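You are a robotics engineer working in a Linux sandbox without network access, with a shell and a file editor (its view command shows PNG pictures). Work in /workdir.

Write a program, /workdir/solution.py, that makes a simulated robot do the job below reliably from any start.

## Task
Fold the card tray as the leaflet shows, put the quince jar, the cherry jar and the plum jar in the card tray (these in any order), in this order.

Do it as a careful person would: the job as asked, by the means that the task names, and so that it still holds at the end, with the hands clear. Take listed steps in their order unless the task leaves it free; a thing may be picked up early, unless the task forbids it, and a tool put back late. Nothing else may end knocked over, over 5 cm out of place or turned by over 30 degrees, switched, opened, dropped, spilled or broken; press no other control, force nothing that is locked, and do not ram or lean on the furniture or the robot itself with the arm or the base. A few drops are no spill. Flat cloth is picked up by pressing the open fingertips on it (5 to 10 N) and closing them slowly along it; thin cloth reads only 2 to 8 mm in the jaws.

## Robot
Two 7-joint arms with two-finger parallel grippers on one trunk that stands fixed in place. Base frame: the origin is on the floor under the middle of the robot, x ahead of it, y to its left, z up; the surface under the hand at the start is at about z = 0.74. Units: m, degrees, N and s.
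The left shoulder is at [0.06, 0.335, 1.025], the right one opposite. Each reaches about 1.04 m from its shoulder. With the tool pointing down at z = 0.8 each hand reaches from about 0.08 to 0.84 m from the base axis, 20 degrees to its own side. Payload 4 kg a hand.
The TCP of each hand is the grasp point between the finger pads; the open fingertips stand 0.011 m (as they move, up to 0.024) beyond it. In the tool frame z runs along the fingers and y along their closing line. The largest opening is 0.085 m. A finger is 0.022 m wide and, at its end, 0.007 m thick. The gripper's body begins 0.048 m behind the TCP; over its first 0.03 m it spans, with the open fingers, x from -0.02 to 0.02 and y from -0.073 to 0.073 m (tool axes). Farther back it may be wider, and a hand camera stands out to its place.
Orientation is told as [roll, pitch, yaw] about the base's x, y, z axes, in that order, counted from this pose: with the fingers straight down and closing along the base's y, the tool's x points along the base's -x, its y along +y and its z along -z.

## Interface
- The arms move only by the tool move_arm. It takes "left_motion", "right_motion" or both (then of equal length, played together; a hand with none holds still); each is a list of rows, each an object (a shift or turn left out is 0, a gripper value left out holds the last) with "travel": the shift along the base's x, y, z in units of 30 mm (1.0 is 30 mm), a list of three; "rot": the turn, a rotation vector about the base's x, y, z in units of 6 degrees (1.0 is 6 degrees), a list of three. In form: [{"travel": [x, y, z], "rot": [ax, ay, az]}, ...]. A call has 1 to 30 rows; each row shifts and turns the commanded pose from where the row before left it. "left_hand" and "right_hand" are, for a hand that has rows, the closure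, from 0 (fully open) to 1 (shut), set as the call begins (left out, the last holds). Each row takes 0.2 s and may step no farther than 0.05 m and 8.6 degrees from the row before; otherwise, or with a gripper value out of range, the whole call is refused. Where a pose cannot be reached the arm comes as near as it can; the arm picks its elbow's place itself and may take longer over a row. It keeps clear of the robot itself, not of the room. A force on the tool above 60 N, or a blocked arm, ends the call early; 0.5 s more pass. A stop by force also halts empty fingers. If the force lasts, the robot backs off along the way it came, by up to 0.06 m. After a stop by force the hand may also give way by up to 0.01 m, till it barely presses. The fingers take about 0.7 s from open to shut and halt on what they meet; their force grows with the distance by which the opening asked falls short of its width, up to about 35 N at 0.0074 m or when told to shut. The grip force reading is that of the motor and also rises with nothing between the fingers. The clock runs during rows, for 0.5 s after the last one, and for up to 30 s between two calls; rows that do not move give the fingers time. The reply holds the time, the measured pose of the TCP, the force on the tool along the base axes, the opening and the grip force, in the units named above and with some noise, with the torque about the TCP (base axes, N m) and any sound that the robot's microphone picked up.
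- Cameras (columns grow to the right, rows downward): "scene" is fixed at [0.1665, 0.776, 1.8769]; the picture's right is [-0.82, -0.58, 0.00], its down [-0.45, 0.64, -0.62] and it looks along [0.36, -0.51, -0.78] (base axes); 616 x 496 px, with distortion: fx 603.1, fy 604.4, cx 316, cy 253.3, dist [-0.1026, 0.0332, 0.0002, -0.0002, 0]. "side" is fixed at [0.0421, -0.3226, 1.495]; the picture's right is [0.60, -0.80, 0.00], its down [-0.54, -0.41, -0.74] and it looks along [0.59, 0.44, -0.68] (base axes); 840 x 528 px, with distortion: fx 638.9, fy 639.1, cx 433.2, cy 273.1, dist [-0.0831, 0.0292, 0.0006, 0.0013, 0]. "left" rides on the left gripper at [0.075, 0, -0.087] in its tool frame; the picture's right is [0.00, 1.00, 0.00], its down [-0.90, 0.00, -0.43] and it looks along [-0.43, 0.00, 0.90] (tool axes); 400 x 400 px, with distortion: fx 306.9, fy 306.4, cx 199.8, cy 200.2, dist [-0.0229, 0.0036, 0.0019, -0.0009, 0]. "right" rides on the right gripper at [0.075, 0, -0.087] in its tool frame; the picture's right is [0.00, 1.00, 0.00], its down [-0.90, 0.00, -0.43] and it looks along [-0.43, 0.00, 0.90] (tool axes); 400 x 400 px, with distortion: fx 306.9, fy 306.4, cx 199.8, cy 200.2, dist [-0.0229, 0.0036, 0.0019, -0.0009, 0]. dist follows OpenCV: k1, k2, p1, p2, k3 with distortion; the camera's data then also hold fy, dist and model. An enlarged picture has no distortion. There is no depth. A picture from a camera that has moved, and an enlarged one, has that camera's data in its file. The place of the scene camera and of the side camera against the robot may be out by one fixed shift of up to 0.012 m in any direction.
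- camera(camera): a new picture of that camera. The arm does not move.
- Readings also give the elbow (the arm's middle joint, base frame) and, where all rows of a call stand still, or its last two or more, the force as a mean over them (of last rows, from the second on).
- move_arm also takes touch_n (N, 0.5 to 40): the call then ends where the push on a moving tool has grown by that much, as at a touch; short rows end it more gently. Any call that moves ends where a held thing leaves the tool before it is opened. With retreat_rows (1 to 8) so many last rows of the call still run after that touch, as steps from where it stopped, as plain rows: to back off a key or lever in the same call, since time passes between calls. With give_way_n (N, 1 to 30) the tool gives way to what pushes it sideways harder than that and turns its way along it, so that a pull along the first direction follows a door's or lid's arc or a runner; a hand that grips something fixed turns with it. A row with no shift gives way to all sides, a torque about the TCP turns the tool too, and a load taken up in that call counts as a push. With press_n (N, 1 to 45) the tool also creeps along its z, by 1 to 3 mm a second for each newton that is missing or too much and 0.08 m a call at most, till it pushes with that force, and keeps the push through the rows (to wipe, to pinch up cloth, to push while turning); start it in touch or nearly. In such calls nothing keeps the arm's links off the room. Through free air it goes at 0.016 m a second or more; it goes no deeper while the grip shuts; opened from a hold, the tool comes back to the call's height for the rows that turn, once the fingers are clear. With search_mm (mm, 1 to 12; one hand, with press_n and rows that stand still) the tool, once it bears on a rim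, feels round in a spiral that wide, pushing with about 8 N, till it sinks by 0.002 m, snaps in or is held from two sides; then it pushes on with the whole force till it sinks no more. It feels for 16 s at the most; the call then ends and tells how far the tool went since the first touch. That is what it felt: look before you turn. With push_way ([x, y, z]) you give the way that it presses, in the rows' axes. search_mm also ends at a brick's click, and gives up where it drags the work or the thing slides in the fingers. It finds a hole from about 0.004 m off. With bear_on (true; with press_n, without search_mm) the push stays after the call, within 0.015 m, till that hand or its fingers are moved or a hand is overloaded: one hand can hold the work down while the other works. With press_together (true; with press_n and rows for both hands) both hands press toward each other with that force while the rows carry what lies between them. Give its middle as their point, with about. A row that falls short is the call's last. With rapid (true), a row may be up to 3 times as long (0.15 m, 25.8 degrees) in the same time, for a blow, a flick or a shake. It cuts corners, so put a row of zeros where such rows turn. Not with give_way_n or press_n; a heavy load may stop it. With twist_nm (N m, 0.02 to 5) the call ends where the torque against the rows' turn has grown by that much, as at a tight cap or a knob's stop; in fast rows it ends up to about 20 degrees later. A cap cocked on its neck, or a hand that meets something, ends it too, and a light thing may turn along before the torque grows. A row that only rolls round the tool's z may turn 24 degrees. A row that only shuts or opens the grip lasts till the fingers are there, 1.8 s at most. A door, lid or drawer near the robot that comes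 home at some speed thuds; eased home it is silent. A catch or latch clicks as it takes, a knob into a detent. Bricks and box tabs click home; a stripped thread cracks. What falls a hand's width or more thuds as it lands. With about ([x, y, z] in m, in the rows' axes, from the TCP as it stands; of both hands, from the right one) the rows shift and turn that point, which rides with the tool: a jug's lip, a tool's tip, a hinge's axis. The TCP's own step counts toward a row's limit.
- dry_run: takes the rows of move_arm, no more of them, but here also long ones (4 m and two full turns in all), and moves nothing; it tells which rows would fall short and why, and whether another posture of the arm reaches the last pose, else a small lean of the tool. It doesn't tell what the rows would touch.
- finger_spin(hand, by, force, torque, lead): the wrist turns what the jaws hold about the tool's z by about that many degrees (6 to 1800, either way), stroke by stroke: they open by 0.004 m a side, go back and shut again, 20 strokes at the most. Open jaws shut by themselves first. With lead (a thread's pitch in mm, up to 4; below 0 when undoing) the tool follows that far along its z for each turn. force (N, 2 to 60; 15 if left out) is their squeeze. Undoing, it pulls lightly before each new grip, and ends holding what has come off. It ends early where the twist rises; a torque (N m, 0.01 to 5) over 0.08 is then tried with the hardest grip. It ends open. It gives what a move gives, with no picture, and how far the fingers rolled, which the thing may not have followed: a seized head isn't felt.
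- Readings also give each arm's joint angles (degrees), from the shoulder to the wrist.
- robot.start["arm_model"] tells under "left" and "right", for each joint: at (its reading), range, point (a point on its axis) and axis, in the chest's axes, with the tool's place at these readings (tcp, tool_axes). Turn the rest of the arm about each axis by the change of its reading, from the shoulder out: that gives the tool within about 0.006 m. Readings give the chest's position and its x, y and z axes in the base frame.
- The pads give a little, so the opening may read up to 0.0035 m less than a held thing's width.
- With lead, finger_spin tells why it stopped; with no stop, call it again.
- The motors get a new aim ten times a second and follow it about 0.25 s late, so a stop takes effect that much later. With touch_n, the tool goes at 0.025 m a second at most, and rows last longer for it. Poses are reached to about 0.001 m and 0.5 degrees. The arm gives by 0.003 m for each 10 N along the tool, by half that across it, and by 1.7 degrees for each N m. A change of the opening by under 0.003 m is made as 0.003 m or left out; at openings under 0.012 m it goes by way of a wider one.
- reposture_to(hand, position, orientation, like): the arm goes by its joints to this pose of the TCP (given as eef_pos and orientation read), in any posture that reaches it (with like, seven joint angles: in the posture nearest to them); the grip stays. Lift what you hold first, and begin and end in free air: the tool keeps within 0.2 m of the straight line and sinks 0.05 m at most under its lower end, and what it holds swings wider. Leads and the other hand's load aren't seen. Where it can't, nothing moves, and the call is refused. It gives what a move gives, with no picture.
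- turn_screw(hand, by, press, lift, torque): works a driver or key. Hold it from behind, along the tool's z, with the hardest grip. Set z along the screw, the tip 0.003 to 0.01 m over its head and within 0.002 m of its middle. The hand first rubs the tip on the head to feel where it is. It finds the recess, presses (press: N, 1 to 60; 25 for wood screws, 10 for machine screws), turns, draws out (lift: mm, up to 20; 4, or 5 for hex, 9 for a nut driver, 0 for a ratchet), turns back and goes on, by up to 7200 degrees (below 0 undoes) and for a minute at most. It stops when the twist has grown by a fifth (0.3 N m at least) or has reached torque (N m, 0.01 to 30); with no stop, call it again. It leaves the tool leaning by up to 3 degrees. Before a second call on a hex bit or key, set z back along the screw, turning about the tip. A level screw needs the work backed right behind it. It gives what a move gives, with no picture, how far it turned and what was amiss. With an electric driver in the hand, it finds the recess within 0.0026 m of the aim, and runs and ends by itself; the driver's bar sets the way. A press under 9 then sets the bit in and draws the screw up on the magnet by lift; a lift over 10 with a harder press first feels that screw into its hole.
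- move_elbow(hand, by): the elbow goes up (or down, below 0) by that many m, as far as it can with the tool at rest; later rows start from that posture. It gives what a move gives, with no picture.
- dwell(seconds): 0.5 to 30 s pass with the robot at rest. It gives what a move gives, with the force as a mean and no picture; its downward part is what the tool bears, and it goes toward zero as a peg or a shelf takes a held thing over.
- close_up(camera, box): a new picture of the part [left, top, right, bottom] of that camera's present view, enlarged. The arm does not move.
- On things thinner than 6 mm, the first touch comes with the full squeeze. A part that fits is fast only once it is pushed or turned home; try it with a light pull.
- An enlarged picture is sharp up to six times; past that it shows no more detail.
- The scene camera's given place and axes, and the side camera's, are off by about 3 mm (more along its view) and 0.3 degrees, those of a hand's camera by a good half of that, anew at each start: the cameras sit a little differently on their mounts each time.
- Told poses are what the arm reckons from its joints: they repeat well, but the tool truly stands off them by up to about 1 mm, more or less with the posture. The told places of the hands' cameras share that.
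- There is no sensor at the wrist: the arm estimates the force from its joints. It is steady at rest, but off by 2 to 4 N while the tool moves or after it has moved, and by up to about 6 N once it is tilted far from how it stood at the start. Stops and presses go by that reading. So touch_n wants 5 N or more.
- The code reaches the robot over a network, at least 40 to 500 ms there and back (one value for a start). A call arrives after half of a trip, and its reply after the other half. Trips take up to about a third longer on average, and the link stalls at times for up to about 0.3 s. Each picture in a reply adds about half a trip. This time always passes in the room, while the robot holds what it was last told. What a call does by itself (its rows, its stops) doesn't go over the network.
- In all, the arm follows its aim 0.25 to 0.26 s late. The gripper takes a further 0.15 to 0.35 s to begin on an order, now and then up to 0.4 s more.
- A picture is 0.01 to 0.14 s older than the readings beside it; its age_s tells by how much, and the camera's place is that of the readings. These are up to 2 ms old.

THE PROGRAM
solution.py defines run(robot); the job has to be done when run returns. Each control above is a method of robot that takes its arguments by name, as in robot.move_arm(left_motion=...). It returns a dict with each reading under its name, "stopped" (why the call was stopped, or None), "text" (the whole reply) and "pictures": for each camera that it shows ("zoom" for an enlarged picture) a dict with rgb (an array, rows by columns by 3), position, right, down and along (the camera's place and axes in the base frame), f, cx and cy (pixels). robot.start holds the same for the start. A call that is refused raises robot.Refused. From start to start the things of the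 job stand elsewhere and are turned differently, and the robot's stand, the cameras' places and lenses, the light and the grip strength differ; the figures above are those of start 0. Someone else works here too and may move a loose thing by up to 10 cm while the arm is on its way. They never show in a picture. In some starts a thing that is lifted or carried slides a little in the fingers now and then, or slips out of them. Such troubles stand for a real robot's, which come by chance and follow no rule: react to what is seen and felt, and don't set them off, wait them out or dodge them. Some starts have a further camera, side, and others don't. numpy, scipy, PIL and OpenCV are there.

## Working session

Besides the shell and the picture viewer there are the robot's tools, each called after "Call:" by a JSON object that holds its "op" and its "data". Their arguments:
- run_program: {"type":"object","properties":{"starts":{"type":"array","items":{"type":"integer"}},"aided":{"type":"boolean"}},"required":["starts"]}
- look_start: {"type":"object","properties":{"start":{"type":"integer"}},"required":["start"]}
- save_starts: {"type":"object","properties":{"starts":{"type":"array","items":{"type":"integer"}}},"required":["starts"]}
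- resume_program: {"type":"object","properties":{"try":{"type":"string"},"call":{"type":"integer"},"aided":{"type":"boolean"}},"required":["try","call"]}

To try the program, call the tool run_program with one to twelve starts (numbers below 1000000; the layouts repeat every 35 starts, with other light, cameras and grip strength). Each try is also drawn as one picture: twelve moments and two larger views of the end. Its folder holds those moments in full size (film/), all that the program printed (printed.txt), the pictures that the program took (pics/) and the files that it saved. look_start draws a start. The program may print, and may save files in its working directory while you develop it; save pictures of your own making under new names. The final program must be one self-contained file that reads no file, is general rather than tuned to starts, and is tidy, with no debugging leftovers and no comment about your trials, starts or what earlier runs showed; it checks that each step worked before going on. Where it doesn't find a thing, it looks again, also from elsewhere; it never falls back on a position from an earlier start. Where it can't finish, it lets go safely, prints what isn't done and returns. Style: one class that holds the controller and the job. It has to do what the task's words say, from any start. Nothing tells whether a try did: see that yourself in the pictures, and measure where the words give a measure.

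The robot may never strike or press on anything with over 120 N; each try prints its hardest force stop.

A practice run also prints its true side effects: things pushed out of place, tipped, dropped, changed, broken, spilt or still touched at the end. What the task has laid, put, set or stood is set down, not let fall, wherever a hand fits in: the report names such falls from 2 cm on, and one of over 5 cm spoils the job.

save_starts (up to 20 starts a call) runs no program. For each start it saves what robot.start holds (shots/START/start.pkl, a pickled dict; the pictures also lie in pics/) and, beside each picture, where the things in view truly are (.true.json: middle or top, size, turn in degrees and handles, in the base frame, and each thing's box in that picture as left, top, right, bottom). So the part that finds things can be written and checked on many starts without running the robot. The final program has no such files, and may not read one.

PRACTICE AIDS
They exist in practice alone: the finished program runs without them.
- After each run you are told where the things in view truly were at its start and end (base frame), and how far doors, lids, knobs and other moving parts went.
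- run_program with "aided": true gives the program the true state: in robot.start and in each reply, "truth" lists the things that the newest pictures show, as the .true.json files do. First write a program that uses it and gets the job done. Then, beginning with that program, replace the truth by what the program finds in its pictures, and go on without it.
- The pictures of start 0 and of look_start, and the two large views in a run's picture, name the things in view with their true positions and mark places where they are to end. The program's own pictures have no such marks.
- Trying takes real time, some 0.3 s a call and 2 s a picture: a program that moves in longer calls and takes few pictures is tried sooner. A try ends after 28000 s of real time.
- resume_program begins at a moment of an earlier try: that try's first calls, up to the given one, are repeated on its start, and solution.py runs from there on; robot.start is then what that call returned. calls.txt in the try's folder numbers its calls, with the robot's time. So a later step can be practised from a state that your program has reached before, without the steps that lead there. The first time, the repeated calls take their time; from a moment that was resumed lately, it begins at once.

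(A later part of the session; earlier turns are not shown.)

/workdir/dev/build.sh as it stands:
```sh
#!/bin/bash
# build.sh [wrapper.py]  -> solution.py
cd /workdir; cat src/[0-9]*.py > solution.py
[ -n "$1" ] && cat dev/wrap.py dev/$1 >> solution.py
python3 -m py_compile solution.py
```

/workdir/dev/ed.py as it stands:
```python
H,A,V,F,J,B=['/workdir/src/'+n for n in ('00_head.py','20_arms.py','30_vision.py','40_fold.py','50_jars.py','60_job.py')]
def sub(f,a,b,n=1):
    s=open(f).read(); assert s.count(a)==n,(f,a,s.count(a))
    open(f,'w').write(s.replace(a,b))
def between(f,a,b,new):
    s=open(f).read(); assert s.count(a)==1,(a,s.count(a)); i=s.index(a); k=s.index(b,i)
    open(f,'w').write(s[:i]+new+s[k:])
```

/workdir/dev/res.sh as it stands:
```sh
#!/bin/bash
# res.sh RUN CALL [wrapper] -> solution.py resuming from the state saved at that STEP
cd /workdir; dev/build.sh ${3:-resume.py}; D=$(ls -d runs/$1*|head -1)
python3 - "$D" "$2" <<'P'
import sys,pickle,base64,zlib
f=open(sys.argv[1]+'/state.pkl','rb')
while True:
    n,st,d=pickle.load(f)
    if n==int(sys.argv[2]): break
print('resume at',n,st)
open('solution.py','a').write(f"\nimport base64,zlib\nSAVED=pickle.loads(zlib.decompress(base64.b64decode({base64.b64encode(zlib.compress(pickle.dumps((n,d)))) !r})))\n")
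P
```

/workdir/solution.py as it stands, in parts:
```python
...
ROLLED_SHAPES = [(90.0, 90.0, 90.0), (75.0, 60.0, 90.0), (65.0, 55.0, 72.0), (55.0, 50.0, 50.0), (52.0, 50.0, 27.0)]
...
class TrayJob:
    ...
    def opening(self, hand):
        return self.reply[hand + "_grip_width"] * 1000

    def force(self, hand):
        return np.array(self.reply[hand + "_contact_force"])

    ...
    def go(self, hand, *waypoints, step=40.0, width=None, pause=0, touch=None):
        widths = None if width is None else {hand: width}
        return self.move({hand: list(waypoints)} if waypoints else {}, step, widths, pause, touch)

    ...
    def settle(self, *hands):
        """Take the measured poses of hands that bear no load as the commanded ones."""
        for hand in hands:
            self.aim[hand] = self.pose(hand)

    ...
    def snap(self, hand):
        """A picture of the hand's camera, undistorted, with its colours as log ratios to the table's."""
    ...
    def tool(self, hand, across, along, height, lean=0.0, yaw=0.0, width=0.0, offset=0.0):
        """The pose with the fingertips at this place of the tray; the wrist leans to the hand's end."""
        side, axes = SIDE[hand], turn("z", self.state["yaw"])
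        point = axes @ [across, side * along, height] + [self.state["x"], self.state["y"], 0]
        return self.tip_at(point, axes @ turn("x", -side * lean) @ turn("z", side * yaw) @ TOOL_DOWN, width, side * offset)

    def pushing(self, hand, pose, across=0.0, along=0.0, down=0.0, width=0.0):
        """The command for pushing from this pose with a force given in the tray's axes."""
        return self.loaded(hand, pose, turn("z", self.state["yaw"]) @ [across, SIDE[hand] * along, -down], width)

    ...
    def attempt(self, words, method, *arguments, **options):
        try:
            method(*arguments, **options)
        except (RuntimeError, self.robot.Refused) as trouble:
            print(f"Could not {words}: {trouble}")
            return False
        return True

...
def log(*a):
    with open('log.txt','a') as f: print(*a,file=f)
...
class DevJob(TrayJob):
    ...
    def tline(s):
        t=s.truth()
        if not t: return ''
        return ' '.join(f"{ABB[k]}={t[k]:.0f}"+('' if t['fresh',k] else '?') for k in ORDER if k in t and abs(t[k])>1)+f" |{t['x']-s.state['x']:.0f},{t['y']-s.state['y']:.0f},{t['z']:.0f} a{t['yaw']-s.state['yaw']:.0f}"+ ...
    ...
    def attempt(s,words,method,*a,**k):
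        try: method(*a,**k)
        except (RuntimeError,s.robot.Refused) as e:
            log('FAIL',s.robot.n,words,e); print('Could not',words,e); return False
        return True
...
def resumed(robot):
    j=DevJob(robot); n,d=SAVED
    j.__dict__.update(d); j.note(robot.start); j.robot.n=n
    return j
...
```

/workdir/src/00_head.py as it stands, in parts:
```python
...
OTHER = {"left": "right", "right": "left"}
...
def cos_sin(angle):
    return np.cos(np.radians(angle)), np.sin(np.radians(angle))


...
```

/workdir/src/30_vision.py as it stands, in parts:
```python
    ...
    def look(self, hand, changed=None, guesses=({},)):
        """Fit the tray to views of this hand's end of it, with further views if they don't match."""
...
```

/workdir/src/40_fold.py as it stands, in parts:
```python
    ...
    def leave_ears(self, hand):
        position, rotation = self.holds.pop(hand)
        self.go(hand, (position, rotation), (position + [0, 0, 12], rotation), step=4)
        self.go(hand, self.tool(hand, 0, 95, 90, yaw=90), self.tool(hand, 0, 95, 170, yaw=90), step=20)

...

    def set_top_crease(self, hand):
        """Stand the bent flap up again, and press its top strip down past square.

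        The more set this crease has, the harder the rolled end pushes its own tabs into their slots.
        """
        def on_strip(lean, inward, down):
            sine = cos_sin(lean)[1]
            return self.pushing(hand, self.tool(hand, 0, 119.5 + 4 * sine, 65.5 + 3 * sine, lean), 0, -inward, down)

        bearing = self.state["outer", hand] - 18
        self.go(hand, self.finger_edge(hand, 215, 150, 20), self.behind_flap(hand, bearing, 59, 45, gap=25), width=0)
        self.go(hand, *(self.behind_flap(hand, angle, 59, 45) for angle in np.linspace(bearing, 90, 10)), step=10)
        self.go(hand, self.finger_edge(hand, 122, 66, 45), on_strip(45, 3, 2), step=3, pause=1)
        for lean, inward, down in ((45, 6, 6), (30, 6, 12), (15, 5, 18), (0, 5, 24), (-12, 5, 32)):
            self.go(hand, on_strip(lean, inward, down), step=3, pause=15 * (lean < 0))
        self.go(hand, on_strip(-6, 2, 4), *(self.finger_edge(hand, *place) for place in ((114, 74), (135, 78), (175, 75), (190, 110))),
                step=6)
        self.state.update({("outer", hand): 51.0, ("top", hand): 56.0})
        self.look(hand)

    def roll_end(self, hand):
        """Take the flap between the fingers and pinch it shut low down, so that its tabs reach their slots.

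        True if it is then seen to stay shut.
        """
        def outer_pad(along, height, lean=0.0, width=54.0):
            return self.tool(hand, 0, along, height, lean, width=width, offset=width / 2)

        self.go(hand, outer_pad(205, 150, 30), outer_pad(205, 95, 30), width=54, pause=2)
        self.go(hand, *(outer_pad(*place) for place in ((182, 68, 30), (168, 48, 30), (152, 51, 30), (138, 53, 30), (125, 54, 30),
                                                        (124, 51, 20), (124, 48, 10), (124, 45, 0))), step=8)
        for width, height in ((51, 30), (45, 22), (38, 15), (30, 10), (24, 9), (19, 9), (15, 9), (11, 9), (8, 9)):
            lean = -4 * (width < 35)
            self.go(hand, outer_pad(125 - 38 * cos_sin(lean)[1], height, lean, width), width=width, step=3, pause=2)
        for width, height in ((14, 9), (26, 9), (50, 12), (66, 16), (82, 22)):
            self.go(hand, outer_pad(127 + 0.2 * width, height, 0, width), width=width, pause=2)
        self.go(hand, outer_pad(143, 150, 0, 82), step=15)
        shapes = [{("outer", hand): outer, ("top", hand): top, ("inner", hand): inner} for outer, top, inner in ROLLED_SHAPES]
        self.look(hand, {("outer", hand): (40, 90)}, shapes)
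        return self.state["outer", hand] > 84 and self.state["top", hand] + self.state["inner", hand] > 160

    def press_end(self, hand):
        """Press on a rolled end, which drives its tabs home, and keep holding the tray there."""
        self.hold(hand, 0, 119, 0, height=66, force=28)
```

```bash
cd /workdir; for r in 064_start8 064_start11 064_start13; do echo == $r; grep -E "draw_walls_in|break_top_crease|roll_end|hold |leave_ears" runs/$r/log.txt | sed -E 's/ RO=.*\|/ |/; s/ +/ /g' | awk '/draw_walls_in/{f=1} f' | head -36 | cut -c1-190; done
```

```text
== 064_start8
[237] draw_walls_in R(-1,-100,89.5) F(1,-0,3) w85 NW=72 FW=72 LNE=75 LFE=75? RNE=73 RFE=75 LO=50 LT=3 LI=24 |-3,0,1 a0 
[238] draw_walls_in R(0,-131,82.6) F(1,1,2) w85 NW=72 FW=72 LNE=75 LFE=75? RNE=73 RFE=75 LO=50 LT=3 LI=24 |-3,0,1 a0 
[239] draw_walls_in R(1,-121,65.8) F(1,-2,9) w86 NW=72 FW=74 LNE=75 LFE=75? RNE=86 RFE=88 LO=50 LT=3 LI=24 |-3,0,1 a0 
[240] draw_walls_in R(-0,-122,61.8) F(1,1,7) w72 NW=80 FW=84 LNE=77 LFE=75? RNE=84 RFE=86 LO=43 LT=2 LI=24 |-3,0,1 a0 
[241] draw_walls_in R(0,-122,58.9) F(0,-1,7) w60 NW=86 FW=89 LNE=82 LFE=75? RNE=84 RFE=86 LO=42 LT=2 LI=24 |-3,0,1 a0 
[242] draw_walls_in R(0,-121,57.6) F(1,-1,8) w51 NW=84 FW=91 LNE=80 LFE=75? RNE=81 RFE=88 LO=42 LT=2 LI=24 |-3,0,2 a0 
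[243] draw_walls_in R(2,-121,56.5) F(2,1,18) w52 NW=86 FW=92 LNE=82 LFE=75? RNE=82 RFE=88 LO=42 LT=2 LI=24 |-3,0,2 a0 
[250] break_top_crease L(0,129,102.4) F(1,1,1) NW=86? FW=92 LNE=88 LFE=89 RNE=82 RFE=88 LO=80 LT=4 LI=27 |-2,0,2 a-0 
[251] break_top_crease L(0,125,81.6) F(0,1,1) NW=86? FW=92 LNE=90 LFE=90 RNE=82 RFE=88 LO=90 LT=4 LI=28 |-2,0,2 a-0 
[252] break_top_crease L(0,123,80.8) F(1,2,2) NW=86? FW=92 LNE=90 LFE=90 RNE=82 RFE=88 LO=90 LT=7 LI=30 |-2,0,2 a-0 
[253] break_top_crease L(-0,119,79.0) F(0,5,2) NW=86? FW=92 LNE=90 LFE=90 RNE=82 RFE=88 LO=90 LT=11 LI=35 |-2,0,2 a1 
[254] break_top_crease L(-0,117,77.5) F(1,6,4) NW=86? FW=92 LNE=90 LFE=90 RNE=82 RFE=88 LO=90 LT=16 LI=40 |-2,-1,1 a-0 
[255] break_top_crease L(-0,114,74.8) F(-0,5,6) NW=86? FW=92 LNE=90 LFE=90 RNE=82 RFE=88 LO=90 LT=24 LI=44 |-3,-1,1 a-0 
[256] break_top_crease L(-0,113,72.9) F(-0,3,7) NW=86? FW=92 LNE=90 LFE=90 RNE=82 RFE=88 LO=90 LT=33 LI=44 |-3,-1,1 a-0 
[257] break_top_crease L(-0,111,70.0) F(1,-0,12) NW=86? FW=92 LNE=90 LFE=90 RNE=82 RFE=88 LO=90 LT=46 LI=44 |-3,-1,1 a-0 
[258] break_top_crease L(-0,111,67.9) F(0,-1,14) NW=86? FW=92 LNE=90 LFE=90 RNE=82 RFE=88 LO=90 LT=60 LI=37 |-3,-1,1 a-0 
[259] break_top_crease L(-0,111,67.3) F(-0,-2,19) NW=86? FW=92 LNE=90 LFE=90 RNE=82 RFE=88 LO=89 LT=66 LI=31 |-3,-1,1 a-0 
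[260] break_top_crease L(-0,112,62.6) F(3,-3,15) NW=86? FW=91 LNE=89 LFE=90 RNE=82 RFE=88 LO=88 LT=92 LI=32 |-3,-1,1 a-0 
[261] break_top_crease L(-0,197,110.7) F(1,-2,-1) NW=86? FW=92 LNE=85 LFE=89 RNE=82 RFE=88 LO=50 LT=52 LI=24 |-3,-1,2 a-0 
[267] roll_end L(1,182,108.3) F(2,-1,2) w54 NW=87? FW=92 LNE=85 LFE=89 RNE=82 RFE=88 LO=49 LT=51 LI=24 |-2,1,2 a-1 
[268] roll_end L(1,98,47.2) F(-0,4,6) w55 NW=87? FW=91 LNE=90 LFE=90 RNE=82 RFE=88 LO=90 LT=68 LI=46 |-2,1,1 a-1 
[269] roll_end L(2,100,34.2) F(1,1,2) w51 NW=87? FW=90 LNE=90 LFE=90 RNE=82 RFE=88 LO=90 LT=80 LI=48 |-2,1,2 a0 row 5 (left hand): LEFT
[270] roll_end L(1,100,31.5) F(1,2,5) w51 R(5,-121,55.4) F(4,0,19) w53 NW=87? FW=91 LNE=90 LFE=90 RNE=82 RFE=88 LO=90 LT=82 LI=48 |-2,1,1 a0 
[271] roll_end L(-1,106,23.4) F(1,-2,1) w45 NW=87? FW=91 LNE=89 LFE=90 RNE=81 RFE=87 LO=88 LT=90 LI=51 |-2,2,1 a0 row 5 (left hand): LEFT
[272] roll_end L(1,104,22.1) F(0,3,4) w46 R(5,-120,55.7) F(4,1,21) w52 NW=87? FW=91 LNE=90 LFE=90 RNE=81 RFE=87 LO=90 LT=90 LI=50 |-2,2,1 a-1 
[273] roll_end L(1,108,16.4) F(1,2,6) w37 NW=87? FW=91 LNE=90 LFE=90 RNE=81 RFE=87 LO=90 LT=92 LI=57 |-2,2,1 a-1 
[274] roll_end L(1,114,11.2) F(3,2,8) w31 NW=87? FW=91 LNE=90 LFE=90 RNE=81 RFE=87 LO=90 LT=94 LI=66 |-2,2,1 a-1 
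[275] roll_end L(2,115,11.2) F(0,-1,9) w26 NW=87? FW=91 LNE=90 LFE=90 RNE=81 RFE=88 LO=90 LT=85 LI=79 |-2,2,1 a-1 
[276] roll_end L(2,117,11.2) F(1,-2,8) w22 NW=87? FW=91 LNE=90 LFE=90 RNE=81 RFE=88 LO=90 LT=77 LI=91 |-3,2,1 a-1 
[277] roll_end L(1,118,11.5) F(0,-3,8) w18 NW=87? FW=91 LNE=90 LFE=90 RNE=82 RFE=88 LO=90 LT=72 LI=100 |-3,2,1 a-1 
[278] roll_end L(1,122,10.8) F(-0,-2,7) w11 NW=87? FW=91 LNE=90 LFE=90 RNE=82 RFE=88 LO=90 LT=72 LI=108 |-3,1,1 a-1 
[279] roll_end L(1,122,10.6) F(2,-4,6) w11 NW=87? FW=91 LNE=90 LFE=90 RNE=82 RFE=88 LO=90 LT=73 LI=107 |-3,1,1 a-1 
[280] roll_end L(0,123,8.2) F(0,-2,1) w14 NW=87? FW=91 LNE=90 LFE=90 RNE=82 RFE=88 LO=90 LT=74 LI=106 |-3,1,2 a-1 
[281] roll_end L(1,120,8.9) F(0,-0,2) w26 NW=87? FW=91 LNE=90 LFE=90 RNE=82 RFE=88 LO=90 LT=75 LI=104 |-3,1,2 a-1 
[282] roll_end L(1,113,8.5) F(1,-0,2) w50 NW=87? FW=91 LNE=90 LFE=90 RNE=82 RFE=88 LO=90 LT=75 LI=104 |-3,1,2 a-1 
[283] roll_end L(1,126,150.5) F(2,-1,0) w50 NW=87? FW=91 LNE=90 LFE=90 RNE=82 RFE=88 LO=90 LT=76 LI=103 |-3,1,2 a-1 
== 064_start11
[241] draw_walls_in R(-0,-100,90.5) F(1,-1,-1) w85 NW=71 FW=72 LNE=73 LFE=74? RNE=75 RFE=76 LO=49 LT=3 LI=24 |-2,-1,1 a0 
[242] draw_walls_in R(-0,-130,82.5) F(0,0,0) w85 NW=71 FW=72 LNE=73 LFE=74? RNE=75 RFE=76 LO=49 LT=3 LI=24 |-2,-1,1 a0 
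[243] draw_walls_in R(-1,-121,65.7) F(1,-3,6) w86 NW=73 FW=74 LNE=73 LFE=74? RNE=90 RFE=91 LO=49 LT=3 LI=24 |-2,-1,1 a0 
[244] draw_walls_in R(-1,-121,62.3) F(1,-1,6) w74 NW=80 FW=82 LNE=76 LFE=74? RNE=89 RFE=90 LO=40 LT=3 LI=24 |-2,-1,1 a0 
[245] draw_walls_in R(-1,-121,59.5) F(0,-1,6) w62 NW=86 FW=87 LNE=81 LFE=74? RNE=88 RFE=90 LO=39 LT=3 LI=24 |-2,-1,1 a0 
[246] draw_walls_in R(-1,-122,56.8) F(1,-0,6) w51 NW=90 FW=92 LNE=86 LFE=74? RNE=88 RFE=90 LO=39 LT=3 LI=24 |-2,-1,1 a0 
[247] draw_walls_in R(-2,-122,52.6) F(1,1,10) w54 NW=92 FW=92 LNE=88 LFE=74? RNE=88 RFE=89 LO=39 LT=3 LI=24 |-2,-1,1 a0 
[254] break_top_crease L(-0,131,103.0) F(0,-1,-0) NW=92? FW=92 LNE=89 LFE=89 RNE=88 RFE=89 LO=79 LT=4 LI=26 |-3,-1,2 a-0 
[255] break_top_crease L(-2,127,81.0) F(-2,-0,-0) NW=92? FW=92 LNE=90 LFE=90 RNE=88 RFE=88 LO=89 LT=5 LI=27 |-3,-1,1 a-0 
[256] break_top_crease L(-1,122,80.6) F(-2,0,0) NW=92? FW=92 LNE=90 LFE=90 RNE=88 RFE=88 LO=90 LT=7 LI=29 |-3,-1,1 a-0 
[257] break_top_crease L(-2,119,78.5) F(-2,2,1) NW=92? FW=92 LNE=90 LFE=90 RNE=88 RFE=88 LO=90 LT=11 LI=35 |-3,-1,1 a-0 
[258] break_top_crease L(-2,117,76.8) F(-3,3,4) NW=92? FW=92 LNE=90 LFE=90 RNE=88 RFE=88 LO=90 LT=15 LI=39 |-3,-1,1 a-0 
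[259] break_top_crease L(-2,114,74.5) F(-1,4,7) NW=92? FW=92 LNE=90 LFE=90 RNE=88 RFE=88 LO=90 LT=22 LI=44 |-3,-1,1 a-0 
[260] break_top_crease L(-2,112,72.0) F(-1,2,7) NW=92? FW=92 LNE=90 LFE=90 RNE=88 RFE=88 LO=90 LT=35 LI=44 |-3,-1,1 a-0 
[261] break_top_crease L(-2,111,70.0) F(-1,-1,10) NW=92? FW=92 LNE=90 LFE=90 RNE=88 RFE=88 LO=90 LT=46 LI=44 |-3,-1,1 a-0 
[262] break_top_crease L(-2,111,67.4) F(-0,-2,13) NW=92 FW=92? LNE=90 LFE=90 RNE=88 RFE=88 LO=89 LT=64 LI=33 |-3,-1,1 a-0 
[263] break_top_crease L(-2,111,65.3) F(0,-2,15) NW=91 FW=92? LNE=90 LFE=90 RNE=88 RFE=88 LO=88 LT=78 LI=31 |-3,-1,1 a-0 
[264] break_top_crease L(-2,112,62.7) F(-1,-2,18) NW=91 FW=92? LNE=90 LFE=90 RNE=88 RFE=88 LO=87 LT=91 LI=31 |-3,-1,1 a-0 
[265] break_top_crease L(-1,196,109.1) F(-1,-1,-1) NW=91? FW=92 LNE=88 LFE=90 RNE=88 RFE=88 LO=51 LT=51 LI=24 |-3,-1,1 a-0 
[271] roll_end L(-0,182,108.7) F(-1,-0,1) w54 NW=92? FW=92 LNE=88 LFE=89 RNE=88 RFE=88 LO=51 LT=51 LI=24 |-1,-0,2 a-0 
[272] roll_end L(0,97,46.5) F(-0,1,3) w55 NW=92? FW=91 LNE=90 LFE=90 RNE=88 RFE=88 LO=89 LT=73 LI=42 |-1,-0,1 a-0 
[273] roll_end L(0,99,31.6) F(1,-1,3) w52 NW=92? FW=91 LNE=90 LFE=90 RNE=88 RFE=88 LO=89 LT=74 LI=56 |-1,-0,1 a-0 
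[274] roll_end L(0,102,23.2) F(-1,-0,3) w45 NW=92? FW=91 LNE=90 LFE=90 RNE=88 RFE=88 LO=89 LT=74 LI=66 |-1,-0,1 a-0 
[275] roll_end L(-0,106,15.1) F(-1,-2,2) w38 NW=92? FW=91 LNE=90 LFE=90 RNE=88 RFE=88 LO=89 LT=75 LI=76 |-1,-0,1 a-0 
[276] roll_end L(1,113,10.6) F(-1,-0,3) w31 NW=92? FW=91 LNE=90 LFE=90 RNE=88 RFE=88 LO=89 LT=75 LI=88 |-1,-0,1 a-0 
[277] roll_end L(1,116,10.2) F(-1,0,5) w24 NW=92? FW=91 LNE=90 LFE=90 RNE=88 RFE=88 LO=89 LT=76 LI=93 |-1,-0,1 a-0 
[278] roll_end L(0,117,8.8) F(-1,-4,2) w20 NW=92? FW=91 LNE=90 LFE=90 RNE=88 RFE=88 LO=90 LT=74 LI=98 |-1,-0,1 a-0 
[279] roll_end L(-0,118,9.1) F(-1,-4,3) w16 NW=92? FW=91 LNE=90 LFE=90 RNE=88 RFE=88 LO=90 LT=70 LI=105 |-1,1,1 a-0 
[280] roll_end L(-0,122,8.7) F(-0,-3,2) w12 NW=92? FW=91 LNE=90 LFE=90 RNE=88 RFE=88 LO=90 LT=75 LI=106 |-1,1,1 a-0 
[281] roll_end L(-0,121,8.9) F(-1,-5,1) w11 NW=92? FW=91 LNE=90 LFE=90 RNE=88 RFE=88 LO=90 LT=75 LI=106 |-1,1,2 a-0 
[282] roll_end L(-0,123,8.9) F(-0,-2,-0) w14 NW=92? FW=91 LNE=90 LFE=90 RNE=88 RFE=88 LO=90 LT=76 LI=104 |-1,1,2 a-0 
[283] roll_end L(-0,119,8.6) F(0,-1,0) w26 NW=92? FW=91 LNE=90 LFE=90 RNE=88 RFE=88 LO=90 LT=76 LI=103 |-1,1,2 a-0 
[284] roll_end L(-0,113,9.2) F(-1,0,-1) w50 NW=92? FW=91 LNE=90 LFE=90 RNE=88 RFE=88 LO=90 LT=76 LI=103 |-1,1,2 a-0 
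[285] roll_end L(-1,125,150.8) F(-0,-2,-0) w50 NW=91 FW=91 LNE=90? LFE=90 RNE=88 RFE=88 LO=90 LT=76 LI=103 |-1,1,2 a-0 
[291] hold L(0,118,89.3) F(-2,-1,-0) NW=91? FW=91 LNE=90 LFE=90 RNE=88 RFE=88 LO=90 LT=76 LI=103 |-2,1,2 a-0 
[292] hold L(-1,120,73.9) F(-2,-2,1) NW=91? FW=91 LNE=90 LFE=90 RNE=88 RFE=88 LO=90 LT=76 LI=103 |-2,1,2 a-0 
== 064_start13
[228] draw_walls_in R(0,-100,90.9) F(1,1,-0) w85 NW=71 FW=72 LNE=74 LFE=75? RNE=73 RFE=75 LO=49 LT=1 LI=25 |-2,1,1 a0 
[229] draw_walls_in R(-0,-131,82.3) F(-0,0,1) w85 NW=71 FW=72 LNE=74 LFE=75? RNE=73 RFE=75 LO=49 LT=1 LI=25 |-2,1,1 a0 
[230] draw_walls_in R(0,-121,65.2) F(-0,-1,5) w87 NW=73 FW=73 LNE=74 LFE=75? RNE=87 RFE=90 LO=49 LT=1 LI=25 |-2,1,1 a0 
[231] draw_walls_in R(-0,-122,59.5) F(1,1,7) w65 NW=86 FW=87 LNE=81 LFE=75? RNE=86 RFE=89 LO=41 LT=1 LI=25 |-2,1,1 a0 
[232] draw_walls_in R(-0,-122,58.0) F(-0,-1,5) w60 NW=88 FW=89 LNE=84 LFE=75? RNE=85 RFE=88 LO=41 LT=1 LI=25 |-2,1,1 a0 
[233] draw_walls_in R(-1,-122,56.5) F(-0,2,6) w52 NW=89 FW=90 LNE=86 LFE=75? RNE=86 RFE=87 LO=41 LT=1 LI=25 |-2,1,1 a0 
[234] draw_walls_in R(-1,-122,52.1) F(1,1,9) w53 NW=90 FW=91 LNE=86 LFE=75? RNE=87 RFE=87 LO=41 LT=1 LI=25 |-2,1,2 a0 
[241] break_top_crease L(1,130,102.7) F(-1,2,1) NW=90? FW=91 LNE=89 LFE=89 RNE=87 RFE=87 LO=80 LT=2 LI=28 |-3,-1,2 a-1 
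[242] break_top_crease L(-0,126,81.2) F(-0,2,0) NW=90? FW=91 LNE=90 LFE=90 RNE=87 RFE=88 LO=89 LT=3 LI=29 |-3,-1,2 a-1 
[243] break_top_crease L(0,123,80.6) F(0,2,2) NW=90? FW=91 LNE=90 LFE=90 RNE=87 RFE=88 LO=90 LT=4 LI=30 |-3,-1,1 a-1 
[244] break_top_crease L(-0,119,79.1) F(1,4,1) NW=90? FW=91 LNE=90 LFE=90 RNE=87 RFE=88 LO=90 LT=8 LI=36 |-3,-2,2 a-0 
[245] break_top_crease L(-0,117,77.5) F(-1,4,5) NW=90? FW=91 LNE=90 LFE=90 RNE=87 RFE=88 LO=90 LT=11 LI=40 |-3,-2,1 a-0 
[246] break_top_crease L(-0,115,75.6) F(-2,4,6) NW=90? FW=91 LNE=90 LFE=90 RNE=87 RFE=88 LO=90 LT=15 LI=46 |-3,-2,1 a-0 
[247] break_top_crease L(-0,112,72.8) F(0,2,7) NW=90? FW=91 LNE=90 LFE=90 RNE=87 RFE=88 LO=90 LT=28 LI=48 |-3,-2,1 a-0 
[248] break_top_crease L(-0,111,70.3) F(-0,-0,12) NW=90? FW=91 LNE=90 LFE=90 RNE=87 RFE=88 LO=90 LT=40 LI=48 |-3,-2,1 a-0 
[249] break_top_crease L(-0,111,67.8) F(-0,-1,13) NW=90? FW=91 LNE=90 LFE=90 RNE=87 RFE=88 LO=89 LT=59 LI=39 |-3,-2,1 a-0 
[250] break_top_crease L(-0,113,64.1) F(1,0,11) NW=90? FW=91 LNE=89 LFE=90 RNE=87 RFE=88 LO=86 LT=85 LI=33 |-3,-2,1 a-0 
[251] break_top_crease L(-0,113,63.6) F(0,-2,17) NW=90? FW=91 LNE=89 LFE=90 RNE=87 RFE=88 LO=86 LT=88 LI=31 |-3,-2,1 a-0 
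[252] break_top_crease L(0,197,110.2) F(-1,0,-0) NW=90? FW=91 LNE=88 LFE=88 RNE=87 RFE=88 LO=50 LT=49 LI=26 |-3,-2,1 a-0 
[258] roll_end L(-0,182,108.8) F(-1,1,1) w54 NW=91? FW=92 LNE=88 LFE=88 RNE=88 RFE=88 LO=50 LT=49 LI=26 |-2,-1,2 a-0 
[259] roll_end L(1,97,46.8) F(-1,1,3) w54 NW=91? FW=91 LNE=90 LFE=90 RNE=88 RFE=88 LO=89 LT=73 LI=41 |-2,-1,1 a-0 
[260] roll_end L(0,99,30.0) F(-0,-1,0) w50 NW=91? FW=91 LNE=90 LFE=90 RNE=88 RFE=88 LO=90 LT=86 LI=45 |-2,-1,1 a-0 
[261] roll_end L(0,102,23.2) F(0,-1,2) w45 NW=91? FW=91 LNE=90 LFE=90 RNE=88 RFE=88 LO=90 LT=94 LI=46 |-2,-1,1 a-0 
[262] roll_end L(1,106,16.0) F(-1,-1,2) w38 NW=91? FW=91 LNE=90 LFE=90 RNE=88 RFE=88 LO=90 LT=98 LI=51 |-2,-1,1 a-0 
[263] roll_end L(1,111,12.0) F(-3,-1,6) w30 NW=91? FW=91 LNE=90 LFE=90 RNE=88 RFE=88 LO=90 LT=98 LI=62 |-2,-1,1 a-0 
[264] roll_end L(1,112,12.1) F(-3,-2,8) w26 NW=91? FW=91 LNE=90 LFE=90 RNE=88 RFE=88 LO=90 LT=85 LI=79 |-2,-1,1 a-0 
[265] roll_end L(1,115,12.0) F(-2,-2,8) w21 NW=91? FW=91 LNE=90 LFE=90 RNE=88 RFE=88 LO=90 LT=76 LI=94 |-2,-1,1 a-0 
[266] roll_end L(1,117,12.3) F(-2,-4,7) w17 NW=91? FW=91 LNE=90 LFE=90 RNE=88 RFE=88 LO=90 LT=71 LI=103 |-2,-1,1 a-0 
[267] roll_end L(1,120,11.3) F(-1,-1,4) w11 NW=91? FW=91 LNE=90 LFE=90 RNE=87 RFE=88 LO=90 LT=74 LI=106 |-2,-1,1 a-0 
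[268] roll_end L(1,120,11.1) F(-0,-4,4) w11 NW=91? FW=91 LNE=90 LFE=90 RNE=87 RFE=88 LO=90 LT=75 LI=105 |-2,-1,1 a-0 
[269] roll_end L(1,122,9.8) F(1,-3,1) w14 NW=91? FW=91 LNE=90 LFE=90 RNE=87 RFE=88 LO=90 LT=80 LI=100 |-2,-1,1 a-0 
[270] roll_end L(0,119,9.0) F(0,-1,-0) w26 NW=91? FW=91 LNE=90 LFE=90 RNE=87 RFE=88 LO=90 LT=80 LI=99 |-2,-1,2 a-0 heard: click, click
[271] roll_end L(0,112,9.8) F(-1,0,0) w50 NW=91? FW=91 LNE=90 LFE=90 RNE=87 RFE=88 LO=90 LT=80 LI=99 |-2,-1,2 a-0 
[272] roll_end L(0,124,151.2) F(-0,1,1) w50 NW=91 FW=91 LNE=90? LFE=90 RNE=87 RFE=88 LO=90 LT=80 LI=99 |-2,-1,2 a-0 
[278] hold L(0,119,89.8) F(1,2,-1) NW=91? FW=91 LNE=90 LFE=90 RNE=87 RFE=88 LO=90 LT=80 LI=99 |-3,2,2 a0 
[279] hold L(-0,119,73.5) F(-0,0,1) NW=91? FW=91 LNE=90 LFE=90 RNE=87 RFE=88 LO=90 LT=80 LI=99 |-3,2,2 a0 
```

```bash
cd /workdir; cat > dev/t49c.py <<'E'
def run(robot):
    j=resumed(robot); j.settle('left'); hand='left'
    j.aim['right']=j.pushing('right',j.tool('right',0,121,59,yaw=90,width=50),down=24,width=50)
    shapes = [{("outer", hand): outer, ("top", hand): top, ("inner", hand): inner} for outer, top, inner in ROLLED_SHAPES]
    j.attempt('look',j.look,hand,{("outer", hand): (40, 90)},shapes)
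    log('opening',j.opening('right'))
    for w in (54,58):
        j.go('right',width=w,pause=3)
        j.snap('left')
        log('W',w,j.opening('right'),j.force('right'),j.tline())
    j.attempt('look',j.look,hand)
    j.attempt('roll',j.roll_end,hand)
E
dev/res.sh 065_start49 242 t49c.py; tail -5 solution.py | cut -c1-100; grep -h "^FIT" runs/064*/log.txt | grep -E "NW=(8[4-9]|9)" | sed -E 's/.*(NW=[0-9\/]+ FW=[0-9\/]+).*/\1/' | sort | uniq -c | sort -rn | head -30
```

```text
resume at 242 fit
    j.attempt('look',j.look,hand)
    j.attempt('roll',j.roll_end,hand)

import base64,zlib
SAVED=pickle.loads(zlib.decompress(base64.b64decode(b'eJzsvWdUk2u3NQyCiB0LKhbA3rsiFnRiVxTFihWRIgkhhD
     36 NW=90 FW=90
      6 NW=91 FW=93
      3 NW=90 FW=92
      2 NW=89 FW=93
      2 NW=88 FW=90
      1 NW=90 FW=93
      1 NW=9/13 FW=15/20
      1 NW=9/13 FW=14/20
      1 NW=89 FW=90
      1 NW=88 FW=93
      1 NW=87 FW=94
      1 NW=86 FW=93
```

Call:
{"op": "resume_program", "data": {"try": "065_start49", "call": 263, "aided": true}}

```text
start 49: the program ran to its end; ended at 690 s after 35 calls; force stops 0; side effects: harvest left front ear is still touched; harvest left back ear is still touched; picture: runs/074_start49/film.png
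truly, at the start (base frame, m): card tray middle [0.657, 0.016, 0.741], turned 96.0 degrees; quince jar middle [0.601, 0.426, 0.776], turned 69.0 degrees; card tray inside top [0.653, 0.016, 0.743], turned 96.0 degrees; cherry jar middle [0.496, -0.256, 0.776], turned -39.0 degrees; plum jar middle [0.583, -0.45, 0.776], turned 144.0 degrees; card tray right back ear middle [0.546, 0.156, 0.741], turned to 0.0 degrees (shut 90.0, open 0.0); card tray right wall top middle [0.638, 0.205, 0.741], turned to 0.0 degrees (shut 90.0, open 0.0); card tray right outer wall middle [0.642, 0.17, 0.741], turned to 0.0 degrees (shut 90.0, open 0.0); card tray right inner wall middle [0.635, 0.239, 0.741], turned to 0.0 degrees (shut 90.0, open 0.0); card tray back wall middle [0.56, 0.006, 0.741], turned to 0.0 degrees (shut 90.0, open 0.0); card tray left back ear middle [0.576, -0.143, 0.741], turned to 0.0 degrees (shut 90.0, open 0.0); card tray right front ear middle [0.738, 0.175, 0.741], turned to 0.0 degrees (shut 90.0, open 0.0); card tray left inner wall middle [0.68, -0.207, 0.741], turned to 0.0 degrees (shut 90.0, open 0.0); card tray left wall top middle [0.676, -0.173, 0.741], turned to 0.0 degrees (shut 90.0, open 0.0); card tray left outer wall middle [0.673, -0.138, 0.741], turned to 0.0 degrees (shut 90.0, open 0.0); card tray front wall middle [0.755, 0.026, 0.741], turned to 0.0 degrees (shut 90.0, open 0.0)
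truly, at the end (base frame, m): card tray middle [0.516, 0.075, 0.744], turned 92.0 degrees; quince jar middle [0.601, 0.426, 0.776], turned 69.0 degrees; card tray inside top [0.512, 0.075, 0.745], turned 92.0 degrees; cherry jar middle [0.498, -0.362, 0.776], turned -39.0 degrees; plum jar middle [0.583, -0.45, 0.776], turned 144.0 degrees; card tray left back ear middle [0.483, -0.052, 0.773], turned to 79.8 degrees (shut 90.0, open 0.0); card tray left front ear middle [0.559, -0.048, 0.772], turned to 81.6 degrees (shut 90.0, open 0.0); card tray left outer wall middle [0.523, -0.077, 0.754], turned to 24.4 degrees (shut 90.0, open 0.0); card tray left wall top middle [0.524, -0.109, 0.768], turned to 1.2 degrees (shut 90.0, open 0.0); card tray left inner wall middle [0.525, -0.132, 0.793], turned to 26.2 degrees (shut 90.0, open 0.0); card tray front wall middle [0.583, 0.077, 0.775], turned to 88.9 degrees (shut 90.0, open 0.0); card tray back wall middle [0.449, 0.072, 0.775], turned to 88.1 degrees (shut 90.0, open 0.0); card tray right wall top middle [0.511, 0.194, 0.81], turned to 70.8 degrees (shut 90.0, open 0.0); card tray right inner wall middle [0.511, 0.191, 0.78], turned to 108.2 degrees (shut 90.0, open 0.0); card tray right back ear middle [0.474, 0.193, 0.777], turned to 89.6 degrees (shut 90.0, open 0.0); card tray right front ear middle [0.548, 0.196, 0.776], turned to 89.6 degrees (shut 90.0, open 0.0)
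truly, parts that move: card tray right back ear turns from 90 (shut) to 0 (open) degrees: 0 at the start, 0 to 89.9 on the way, 89.6 at the end; card tray right wall top turns from 90 (shut) to 0 (open) degrees: 0 at the start, 0 to 70.8 on the way, 70.8 at the end; card tray right outer wall turns from 90 (shut) to 0 (open) degrees: 0 at the start, 0 to 90.3 on the way, 89.9 at the end; card tray right inner wall turns from 90 (shut) to 0 (open) degrees: 0 at the start, 0 to 110.1 on the way, 108.2 at the end; card tray back wall turns from 90 (shut) to 0 (open) degrees: 0 at the start, 0 to 92 on the way, 88.1 at the end; card tray left back ear turns from 90 (shut) to 0 (open) degrees: 0 at the start, 0 to 89.9 on the way, 79.8 at the end; card tray right front ear turns from 90 (shut) to 0 (open) degrees: 0 at the start, 0 to 89.9 on the way, 89.6 at the end; card tray left inner wall turns from 90 (shut) to 0 (open) degrees: 0 at the start, 0 to 26.3 on the way, 26.2 at the end
```

```bash
cd /workdir; D=$(ls -d runs/074*); sed -E 's/LNE=[0-9?]* LFE=[0-9?]* //; s/ RO=[0-9.?]*//; s/ RT=[0-9.?]*//; s/ RI=[0-9.?]*//; s/ +/ /g' $D/log.txt | cut -c1-170
```

```text
[243] look L(1,140.1,219.6) F(-1,1,-1) NW=92 FW=92 RNE=88 RFE=88 LT=47 LI=65 |-1,0,2 a-0 
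[245] look L(-70,180.0,270.1) F(0,0,-1) NW=92 FW=92 RNE=88 RFE=88 LT=47 LI=65 |-1,0,2 a-0 
FIT True mis0.0002 0.4s [518.3 74.1 2.8] err(1.3,2.1,0.8) NW=91 FW=94 RNE=87 RFE=87 LO=55 LT=45 LI=66/46
opening 52.5
[247] run R(-4,-120.0,54.7) F(0,1,6) w54 NW=87 FW=86 RNE=89 RFE=89 LT=47 LI=65 |-1,-2,1 a-1 
W 54 53.6 [0.1 1.1 6.2] NW=86 FW=85 RNE=89 RFE=89 LT=47 LI=65 |-1,-2,1 a-1
[249] run R(-3,-120.2,58.2) F(0,-0,7) w60 NW=83 FW=81 RNE=89 RFE=89 LT=47 LI=65 |-1,-2,1 a-1 
W 58 59.5 [ 0.1 -0.2 7.3] NW=83 FW=81 RNE=89 RFE=89 LT=47 LI=65 |-1,-2,1 a-1
[251] look L(1,139.9,220.0) F(0,2,-0) NW=83 FW=81 RNE=89 RFE=89 LT=47 LI=65 |-1,-2,1 a-1 
[253] look L(-70,179.2,270.3) F(0,1,-1) NW=83 FW=81 RNE=89 RFE=89 LT=47 LI=65 |-1,-2,1 a-1 
FIT True mis0.0036 2.0s [519.6 74.9 3.3] err(2.6,2.9,1.3) NW=80 FW=83 LNE=92/80 LFE=101/79 RNE=87 RFE=87 LO=52 LT=50/47 LI=62/65/46
[255] roll_end L(-0,181.6,108.2) F(-1,1,-0) w54 NW=83? FW=81 RNE=89 RFE=88 LO=47.2 LT=47.1 LI=65.0 |-3,-3,1 a-1 
[256] roll_end L(1,97.2,45.0) F(-1,2,-0) w55 NW=83? FW=81 RNE=89 RFE=88 LO=87.0 LT=50.5 LI=69.7 |-4,-4,1 a-1 
[257] roll_end L(-0,99.3,30.1) F(-0,1,1) w50 NW=83? FW=81 RNE=90 RFE=89 LO=87.5 LT=56.2 LI=79.1 |-4,-3,1 a-1 
[258] roll_end L(-0,102.6,21.6) F(0,-1,1) w45 NW=83? FW=81 RNE=90 RFE=89 LO=88.3 LT=57.9 LI=87.0 |-4,-3,1 a-1 
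[259] roll_end L(0,106.2,15.4) F(-0,-0,3) w38 NW=83? FW=81 RNE=90 RFE=89 LO=88.7 LT=57.9 LI=95.7 |-4,-3,1 a-1 
[260] roll_end L(-0,113.3,9.1) F(0,-1,0) w28 NW=83? FW=82 RNE=86 RFE=86 LO=89.3 LT=59.7 LI=105.6 |-4,-1,1 a-1 row 5 (left hand): LEFT
[261] roll_end L(-0,112.7,8.9) F(0,1,1) w28 R(-6,-124.7,52.5) F(1,2,13) w60 NW=83? FW=89 RNE=80 RFE=82 LO=89.7 LT=62.7 LI=102.2 |-4,-1,1 a-1 
[262] roll_end L(0,116.1,8.6) F(-0,1,1) w22 NW=83? FW=89 RNE=80 RFE=82 LO=89.3 LT=68.8 LI=101.9 |-4,-1,2 a-1 
[263] roll_end L(-0,117.7,8.0) F(1,-1,-2) w18 NW=83? FW=89 RNE=80 RFE=82 LO=89.6 LT=70.7 LI=104.1 |-4,-1,2 a-1 
[264] roll_end L(0,118.4,8.4) F(-1,-4,-2) w16 NW=83? FW=89 RNE=80 RFE=82 LO=89.7 LT=69.6 LI=106.5 |-4,-1,2 a-1 
[265] roll_end L(0,120.6,8.8) F(-1,-3,-1) w11 NW=83? FW=89 RNE=80 RFE=82 LO=90.0 LT=69.9 LI=110.1 |-4,-1,2 a-1 
[266] roll_end L(0,121.0,9.5) F(-1,-3,-1) w11 NW=83? FW=89 RNE=80 RFE=82 LO=90.3 LT=70.0 LI=110.1 |-4,0,2 a-1 
[267] roll_end L(0,122.7,8.8) F(-0,-1,-0) w14 NW=83? FW=89 RNE=80 RFE=82 LO=90.0 LT=70.7 LI=109.3 |-4,0,2 a-1 
[268] roll_end L(-0,119.5,8.7) F(-1,1,-0) w26 NW=83? FW=89 RNE=80 RFE=82 LO=89.9 LT=70.8 LI=108.2 |-4,0,4 a-1 t1 
[269] roll_end L(-0,112.1,11.9) F(-0,1,-0) w50 NW=83? FW=89 RNE=80 RFE=82 LO=89.9 LT=70.8 LI=108.2 |-4,0,4 a-1 t1 
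[270] roll_end L(0,107.4,15.4) F(-1,2,-0) w66 NW=83? FW=89 RNE=80 RFE=82 LO=89.9 LT=70.8 LI=108.2 |-4,0,4 a-1 t1 
[271] roll_end L(-0,102.7,22.1) F(-0,1,0) w82 NW=83? FW=89 RNE=80 RFE=82 LO=89.9 LT=70.8 LI=108.2 |-4,0,4 a-1 t1 
[272] roll_end L(-0,103.0,149.7) F(-1,0,-1) w82 NW=83? FW=89 RNE=80 RFE=82 LO=89.9 LT=70.8 LI=108.2 |-4,0,4 a-1 t1 
[273] rise L(-0,103.0,161.9) F(-1,2,-2) w82 NW=83? FW=89 RNE=80 RFE=82 LO=90 LT=71 LI=108 |-4,0,4 a-1 t1 
[274] look L(-0,141.2,219.4) F(-0,0,-2) NW=88 FW=89 RNE=80 RFE=82 LO=90 LT=71 LI=108 |-4,0,4 a-1 t1 
[276] look L(-70,181.1,269.6) F(0,-0,-0) NW=88 FW=89 RNE=80 RFE=82 LO=90? LT=71 LI=108 |-4,0,4 a-1 t1 
FIT True mis0.0059 3.9s [518.7 74. 3.3] err(2.7,-1.0,1.3) NW=86 FW=90 LNE=94/90 LFE=79/90 RNE=87/80 RFE=87/82 LO=90 LT=88/71 LI=90/108/24
```

```bash
cd /workdir; python3 - <<'E'
import sys; sys.path.insert(0,'dev')
from ed import *
s=open(F).read()
a=s.index("    def set_top_crease"); b=s.index("    def press_end")
new='''    def roll_end(self, hand):
        """Take the flap between the fingers, pinch it shut and draw it down, so that its tabs enter their slots.

        Once the flap covers the ears, the long walls are let go: they have to give way to it.
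        True if the end is then seen to stay shut.
        """
        def outer_pad(along, height, lean=0.0, width=54.0):
            return self.tool(hand, 0, along, height, lean, width=width, offset=width / 2)

        self.go(hand, outer_pad(205, 150, 30), outer_pad(205, 95, 30), width=54, pause=2)
        self.go(hand, *(outer_pad(*place) for place in ((182, 68, 30), (168, 48, 30), (152, 51, 30), (138, 53, 30),
                                                        (125, 54, 30))), step=8)
        if not self.locked:
            self.leave_ears(OTHER[hand])
        self.go(hand, outer_pad(124, 51, 20), outer_pad(124, 48, 10), outer_pad(124, 45), step=8)
        for width, height in ((51, 30), (45, 22), (38, 17), (30, 16), (24, 16), (19, 16), (15, 16), (11, 16), (8, 16)):
            lean = -4 * (width < 35)
            self.go(hand, outer_pad(125 - 38 * cos_sin(lean)[1], height, lean, width), width=width, step=3, pause=2)
        self.go(hand, outer_pad(127.5, 0, -4, 8), step=2, pause=2)
        for width, height in ((14, 9), (26, 9), (50, 12), (66, 16), (82, 22)):
            self.go(hand, outer_pad(127 + 0.2 * width, height, 0, width), width=width, pause=2)
        self.go(hand, outer_pad(143, 150, 0, 82), step=15)
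        shapes = [{("outer", hand): outer, ("top", hand): top, ("inner", hand): inner} for outer, top, inner in ROLLED_SHAPES]
        self.look(hand, {("outer", hand): (40, 90)}, shapes)
        return self.state["outer", hand] > 84 and self.state["top", hand] + self.state["inner", hand] > 160

'''
open(F,'w').write(s[:a]+new+s[b:])
E
cat > dev/t49.py <<'E'
def run(robot):
    j=resumed(robot); j.settle('left','right'); j.holds['right']=j.tool('right',0,121,62,yaw=90,width=50)
    j.attempt('roll',j.roll_end,'left')
E
dev/res.sh 065_start49 242 t49.py
cat > rw <<'E'
#!/bin/bash
D=$(ls -d /workdir/runs/${2:-}*/ | tail -1); echo $D
sed -E 's/LNE=[0-9?]* LFE=[0-9?]* //; s/RNE=[0-9?]* RFE=[0-9?]* //; s/ +/ /g' $D/log.txt | cut -c1-${W:-170} | sed -n "${1:-1,\$}p"
E
chmod +x rw
```

```text
resume at 242 fit
```

Call:
{"op": "resume_program", "data": {"try": "065_start49", "call": 242, "aided": true}}

```text
start 49: the program ran to its end; ended at 629 s after 26 calls; force stops 0; side effects: none; picture: runs/075_start49/film.png
truly, at the start (base frame, m): card tray middle [0.657, 0.016, 0.741], turned 96.0 degrees; quince jar middle [0.601, 0.426, 0.776], turned 69.0 degrees; card tray inside top [0.653, 0.016, 0.743], turned 96.0 degrees; cherry jar middle [0.496, -0.256, 0.776], turned -39.0 degrees; plum jar middle [0.583, -0.45, 0.776], turned 144.0 degrees; card tray right back ear middle [0.546, 0.156, 0.741], turned to 0.0 degrees (shut 90.0, open 0.0); card tray right wall top middle [0.638, 0.205, 0.741], turned to 0.0 degrees (shut 90.0, open 0.0); card tray right outer wall middle [0.642, 0.17, 0.741], turned to 0.0 degrees (shut 90.0, open 0.0); card tray right inner wall middle [0.635, 0.239, 0.741], turned to 0.0 degrees (shut 90.0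, open 0.0); card tray back wall middle [0.56, 0.006, 0.741], turned to 0.0 degrees (shut 90.0, open 0.0); card tray left back ear middle [0.576, -0.143, 0.741], turned to 0.0 degrees (shut 90.0, open 0.0); card tray right front ear middle [0.738, 0.175, 0.741], turned to 0.0 degrees (shut 90.0, open 0.0); card tray left inner wall middle [0.68, -0.207, 0.741], turned to 0.0 degrees (shut 90.0, open 0.0); card tray left wall top middle [0.676, -0.173, 0.741], turned to 0.0 degrees (shut 90.0, open 0.0); card tray left outer wall middle [0.673, -0.138, 0.741], turned to 0.0 degrees (shut 90.0, open 0.0); card tray front wall middle [0.755, 0.026, 0.741], turned to 0.0 degrees (shut 90.0, open 0.0)
truly, at the end (base frame, m): card tray middle [0.516, 0.056, 0.741], turned 92.0 degrees; quince jar middle [0.601, 0.426, 0.776], turned 69.0 degrees; card tray inside top [0.512, 0.056, 0.743], turned 92.0 degrees; cherry jar middle [0.498, -0.362, 0.776], turned -39.0 degrees; plum jar middle [0.583, -0.45, 0.776], turned 144.0 degrees; card tray left inner wall middle [0.523, -0.133, 0.814], turned to 26.0 degrees (shut 90.0, open 0.0); card tray left front ear middle [0.566, -0.069, 0.778], turned to 75.7 degrees (shut 90.0, open 0.0); card tray left back ear middle [0.475, -0.073, 0.778], turned to 74.7 degrees (shut 90.0, open 0.0); card tray left wall top middle [0.522, -0.118, 0.784], turned to 1.1 degrees (shut 90.0, open 0.0); card tray left outer wall middle [0.521, -0.091, 0.761], turned to 39.1 degrees (shut 90.0, open 0.0); card tray front wall middle [0.589, 0.059, 0.772], turned to 76.7 degrees (shut 90.0, open 0.0); card tray back wall middle [0.442, 0.054, 0.772], turned to 76.5 degrees (shut 90.0, open 0.0); card tray right inner wall middle [0.51, 0.189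, 0.808], turned to 64.9 degrees (shut 90.0, open 0.0); card tray right wall top middle [0.509, 0.219, 0.794], turned to 43.7 degrees (shut 90.0, open 0.0); card tray right front ear middle [0.556, 0.185, 0.778], turned to 77.0 degrees (shut 90.0, open 0.0); card tray right back ear middle [0.466, 0.181, 0.778], turned to 76.8 degrees (shut 90.0, open 0.0)
truly, parts that move: card tray right back ear turns from 90 (shut) to 0 (open) degrees: 0 at the start, 0 to 102.2 on the way, 76.8 at the end; card tray right wall top turns from 90 (shut) to 0 (open) degrees: 0 at the start, 0 to 64 on the way, 43.7 at the end; card tray right outer wall turns from 90 (shut) to 0 (open) degrees: 0 at the start, 0 to 91.8 on the way, 51.3 at the end; card tray right inner wall turns from 90 (shut) to 0 (open) degrees: 0 at the start, 0 to 118 on the way, 64.9 at the end; card tray back wall turns from 90 (shut) to 0 (open) degrees: 0 at the start, 0 to 92 on the way, 76.5 at the end; card tray left back ear turns from 90 (shut) to 0 (open) degrees: 0 at the start, 0 to 88.4 on the way, 74.7 at the end; card tray right front ear turns from 90 (shut) to 0 (open) degrees: 0 at the start, 0 to 97.2 on the way, 77 at the end; card tray left inner wall turns from 90 (shut) to 0 (open) degrees: 0 at the start, 0 to 26.4 on the way, 26 at the end
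```

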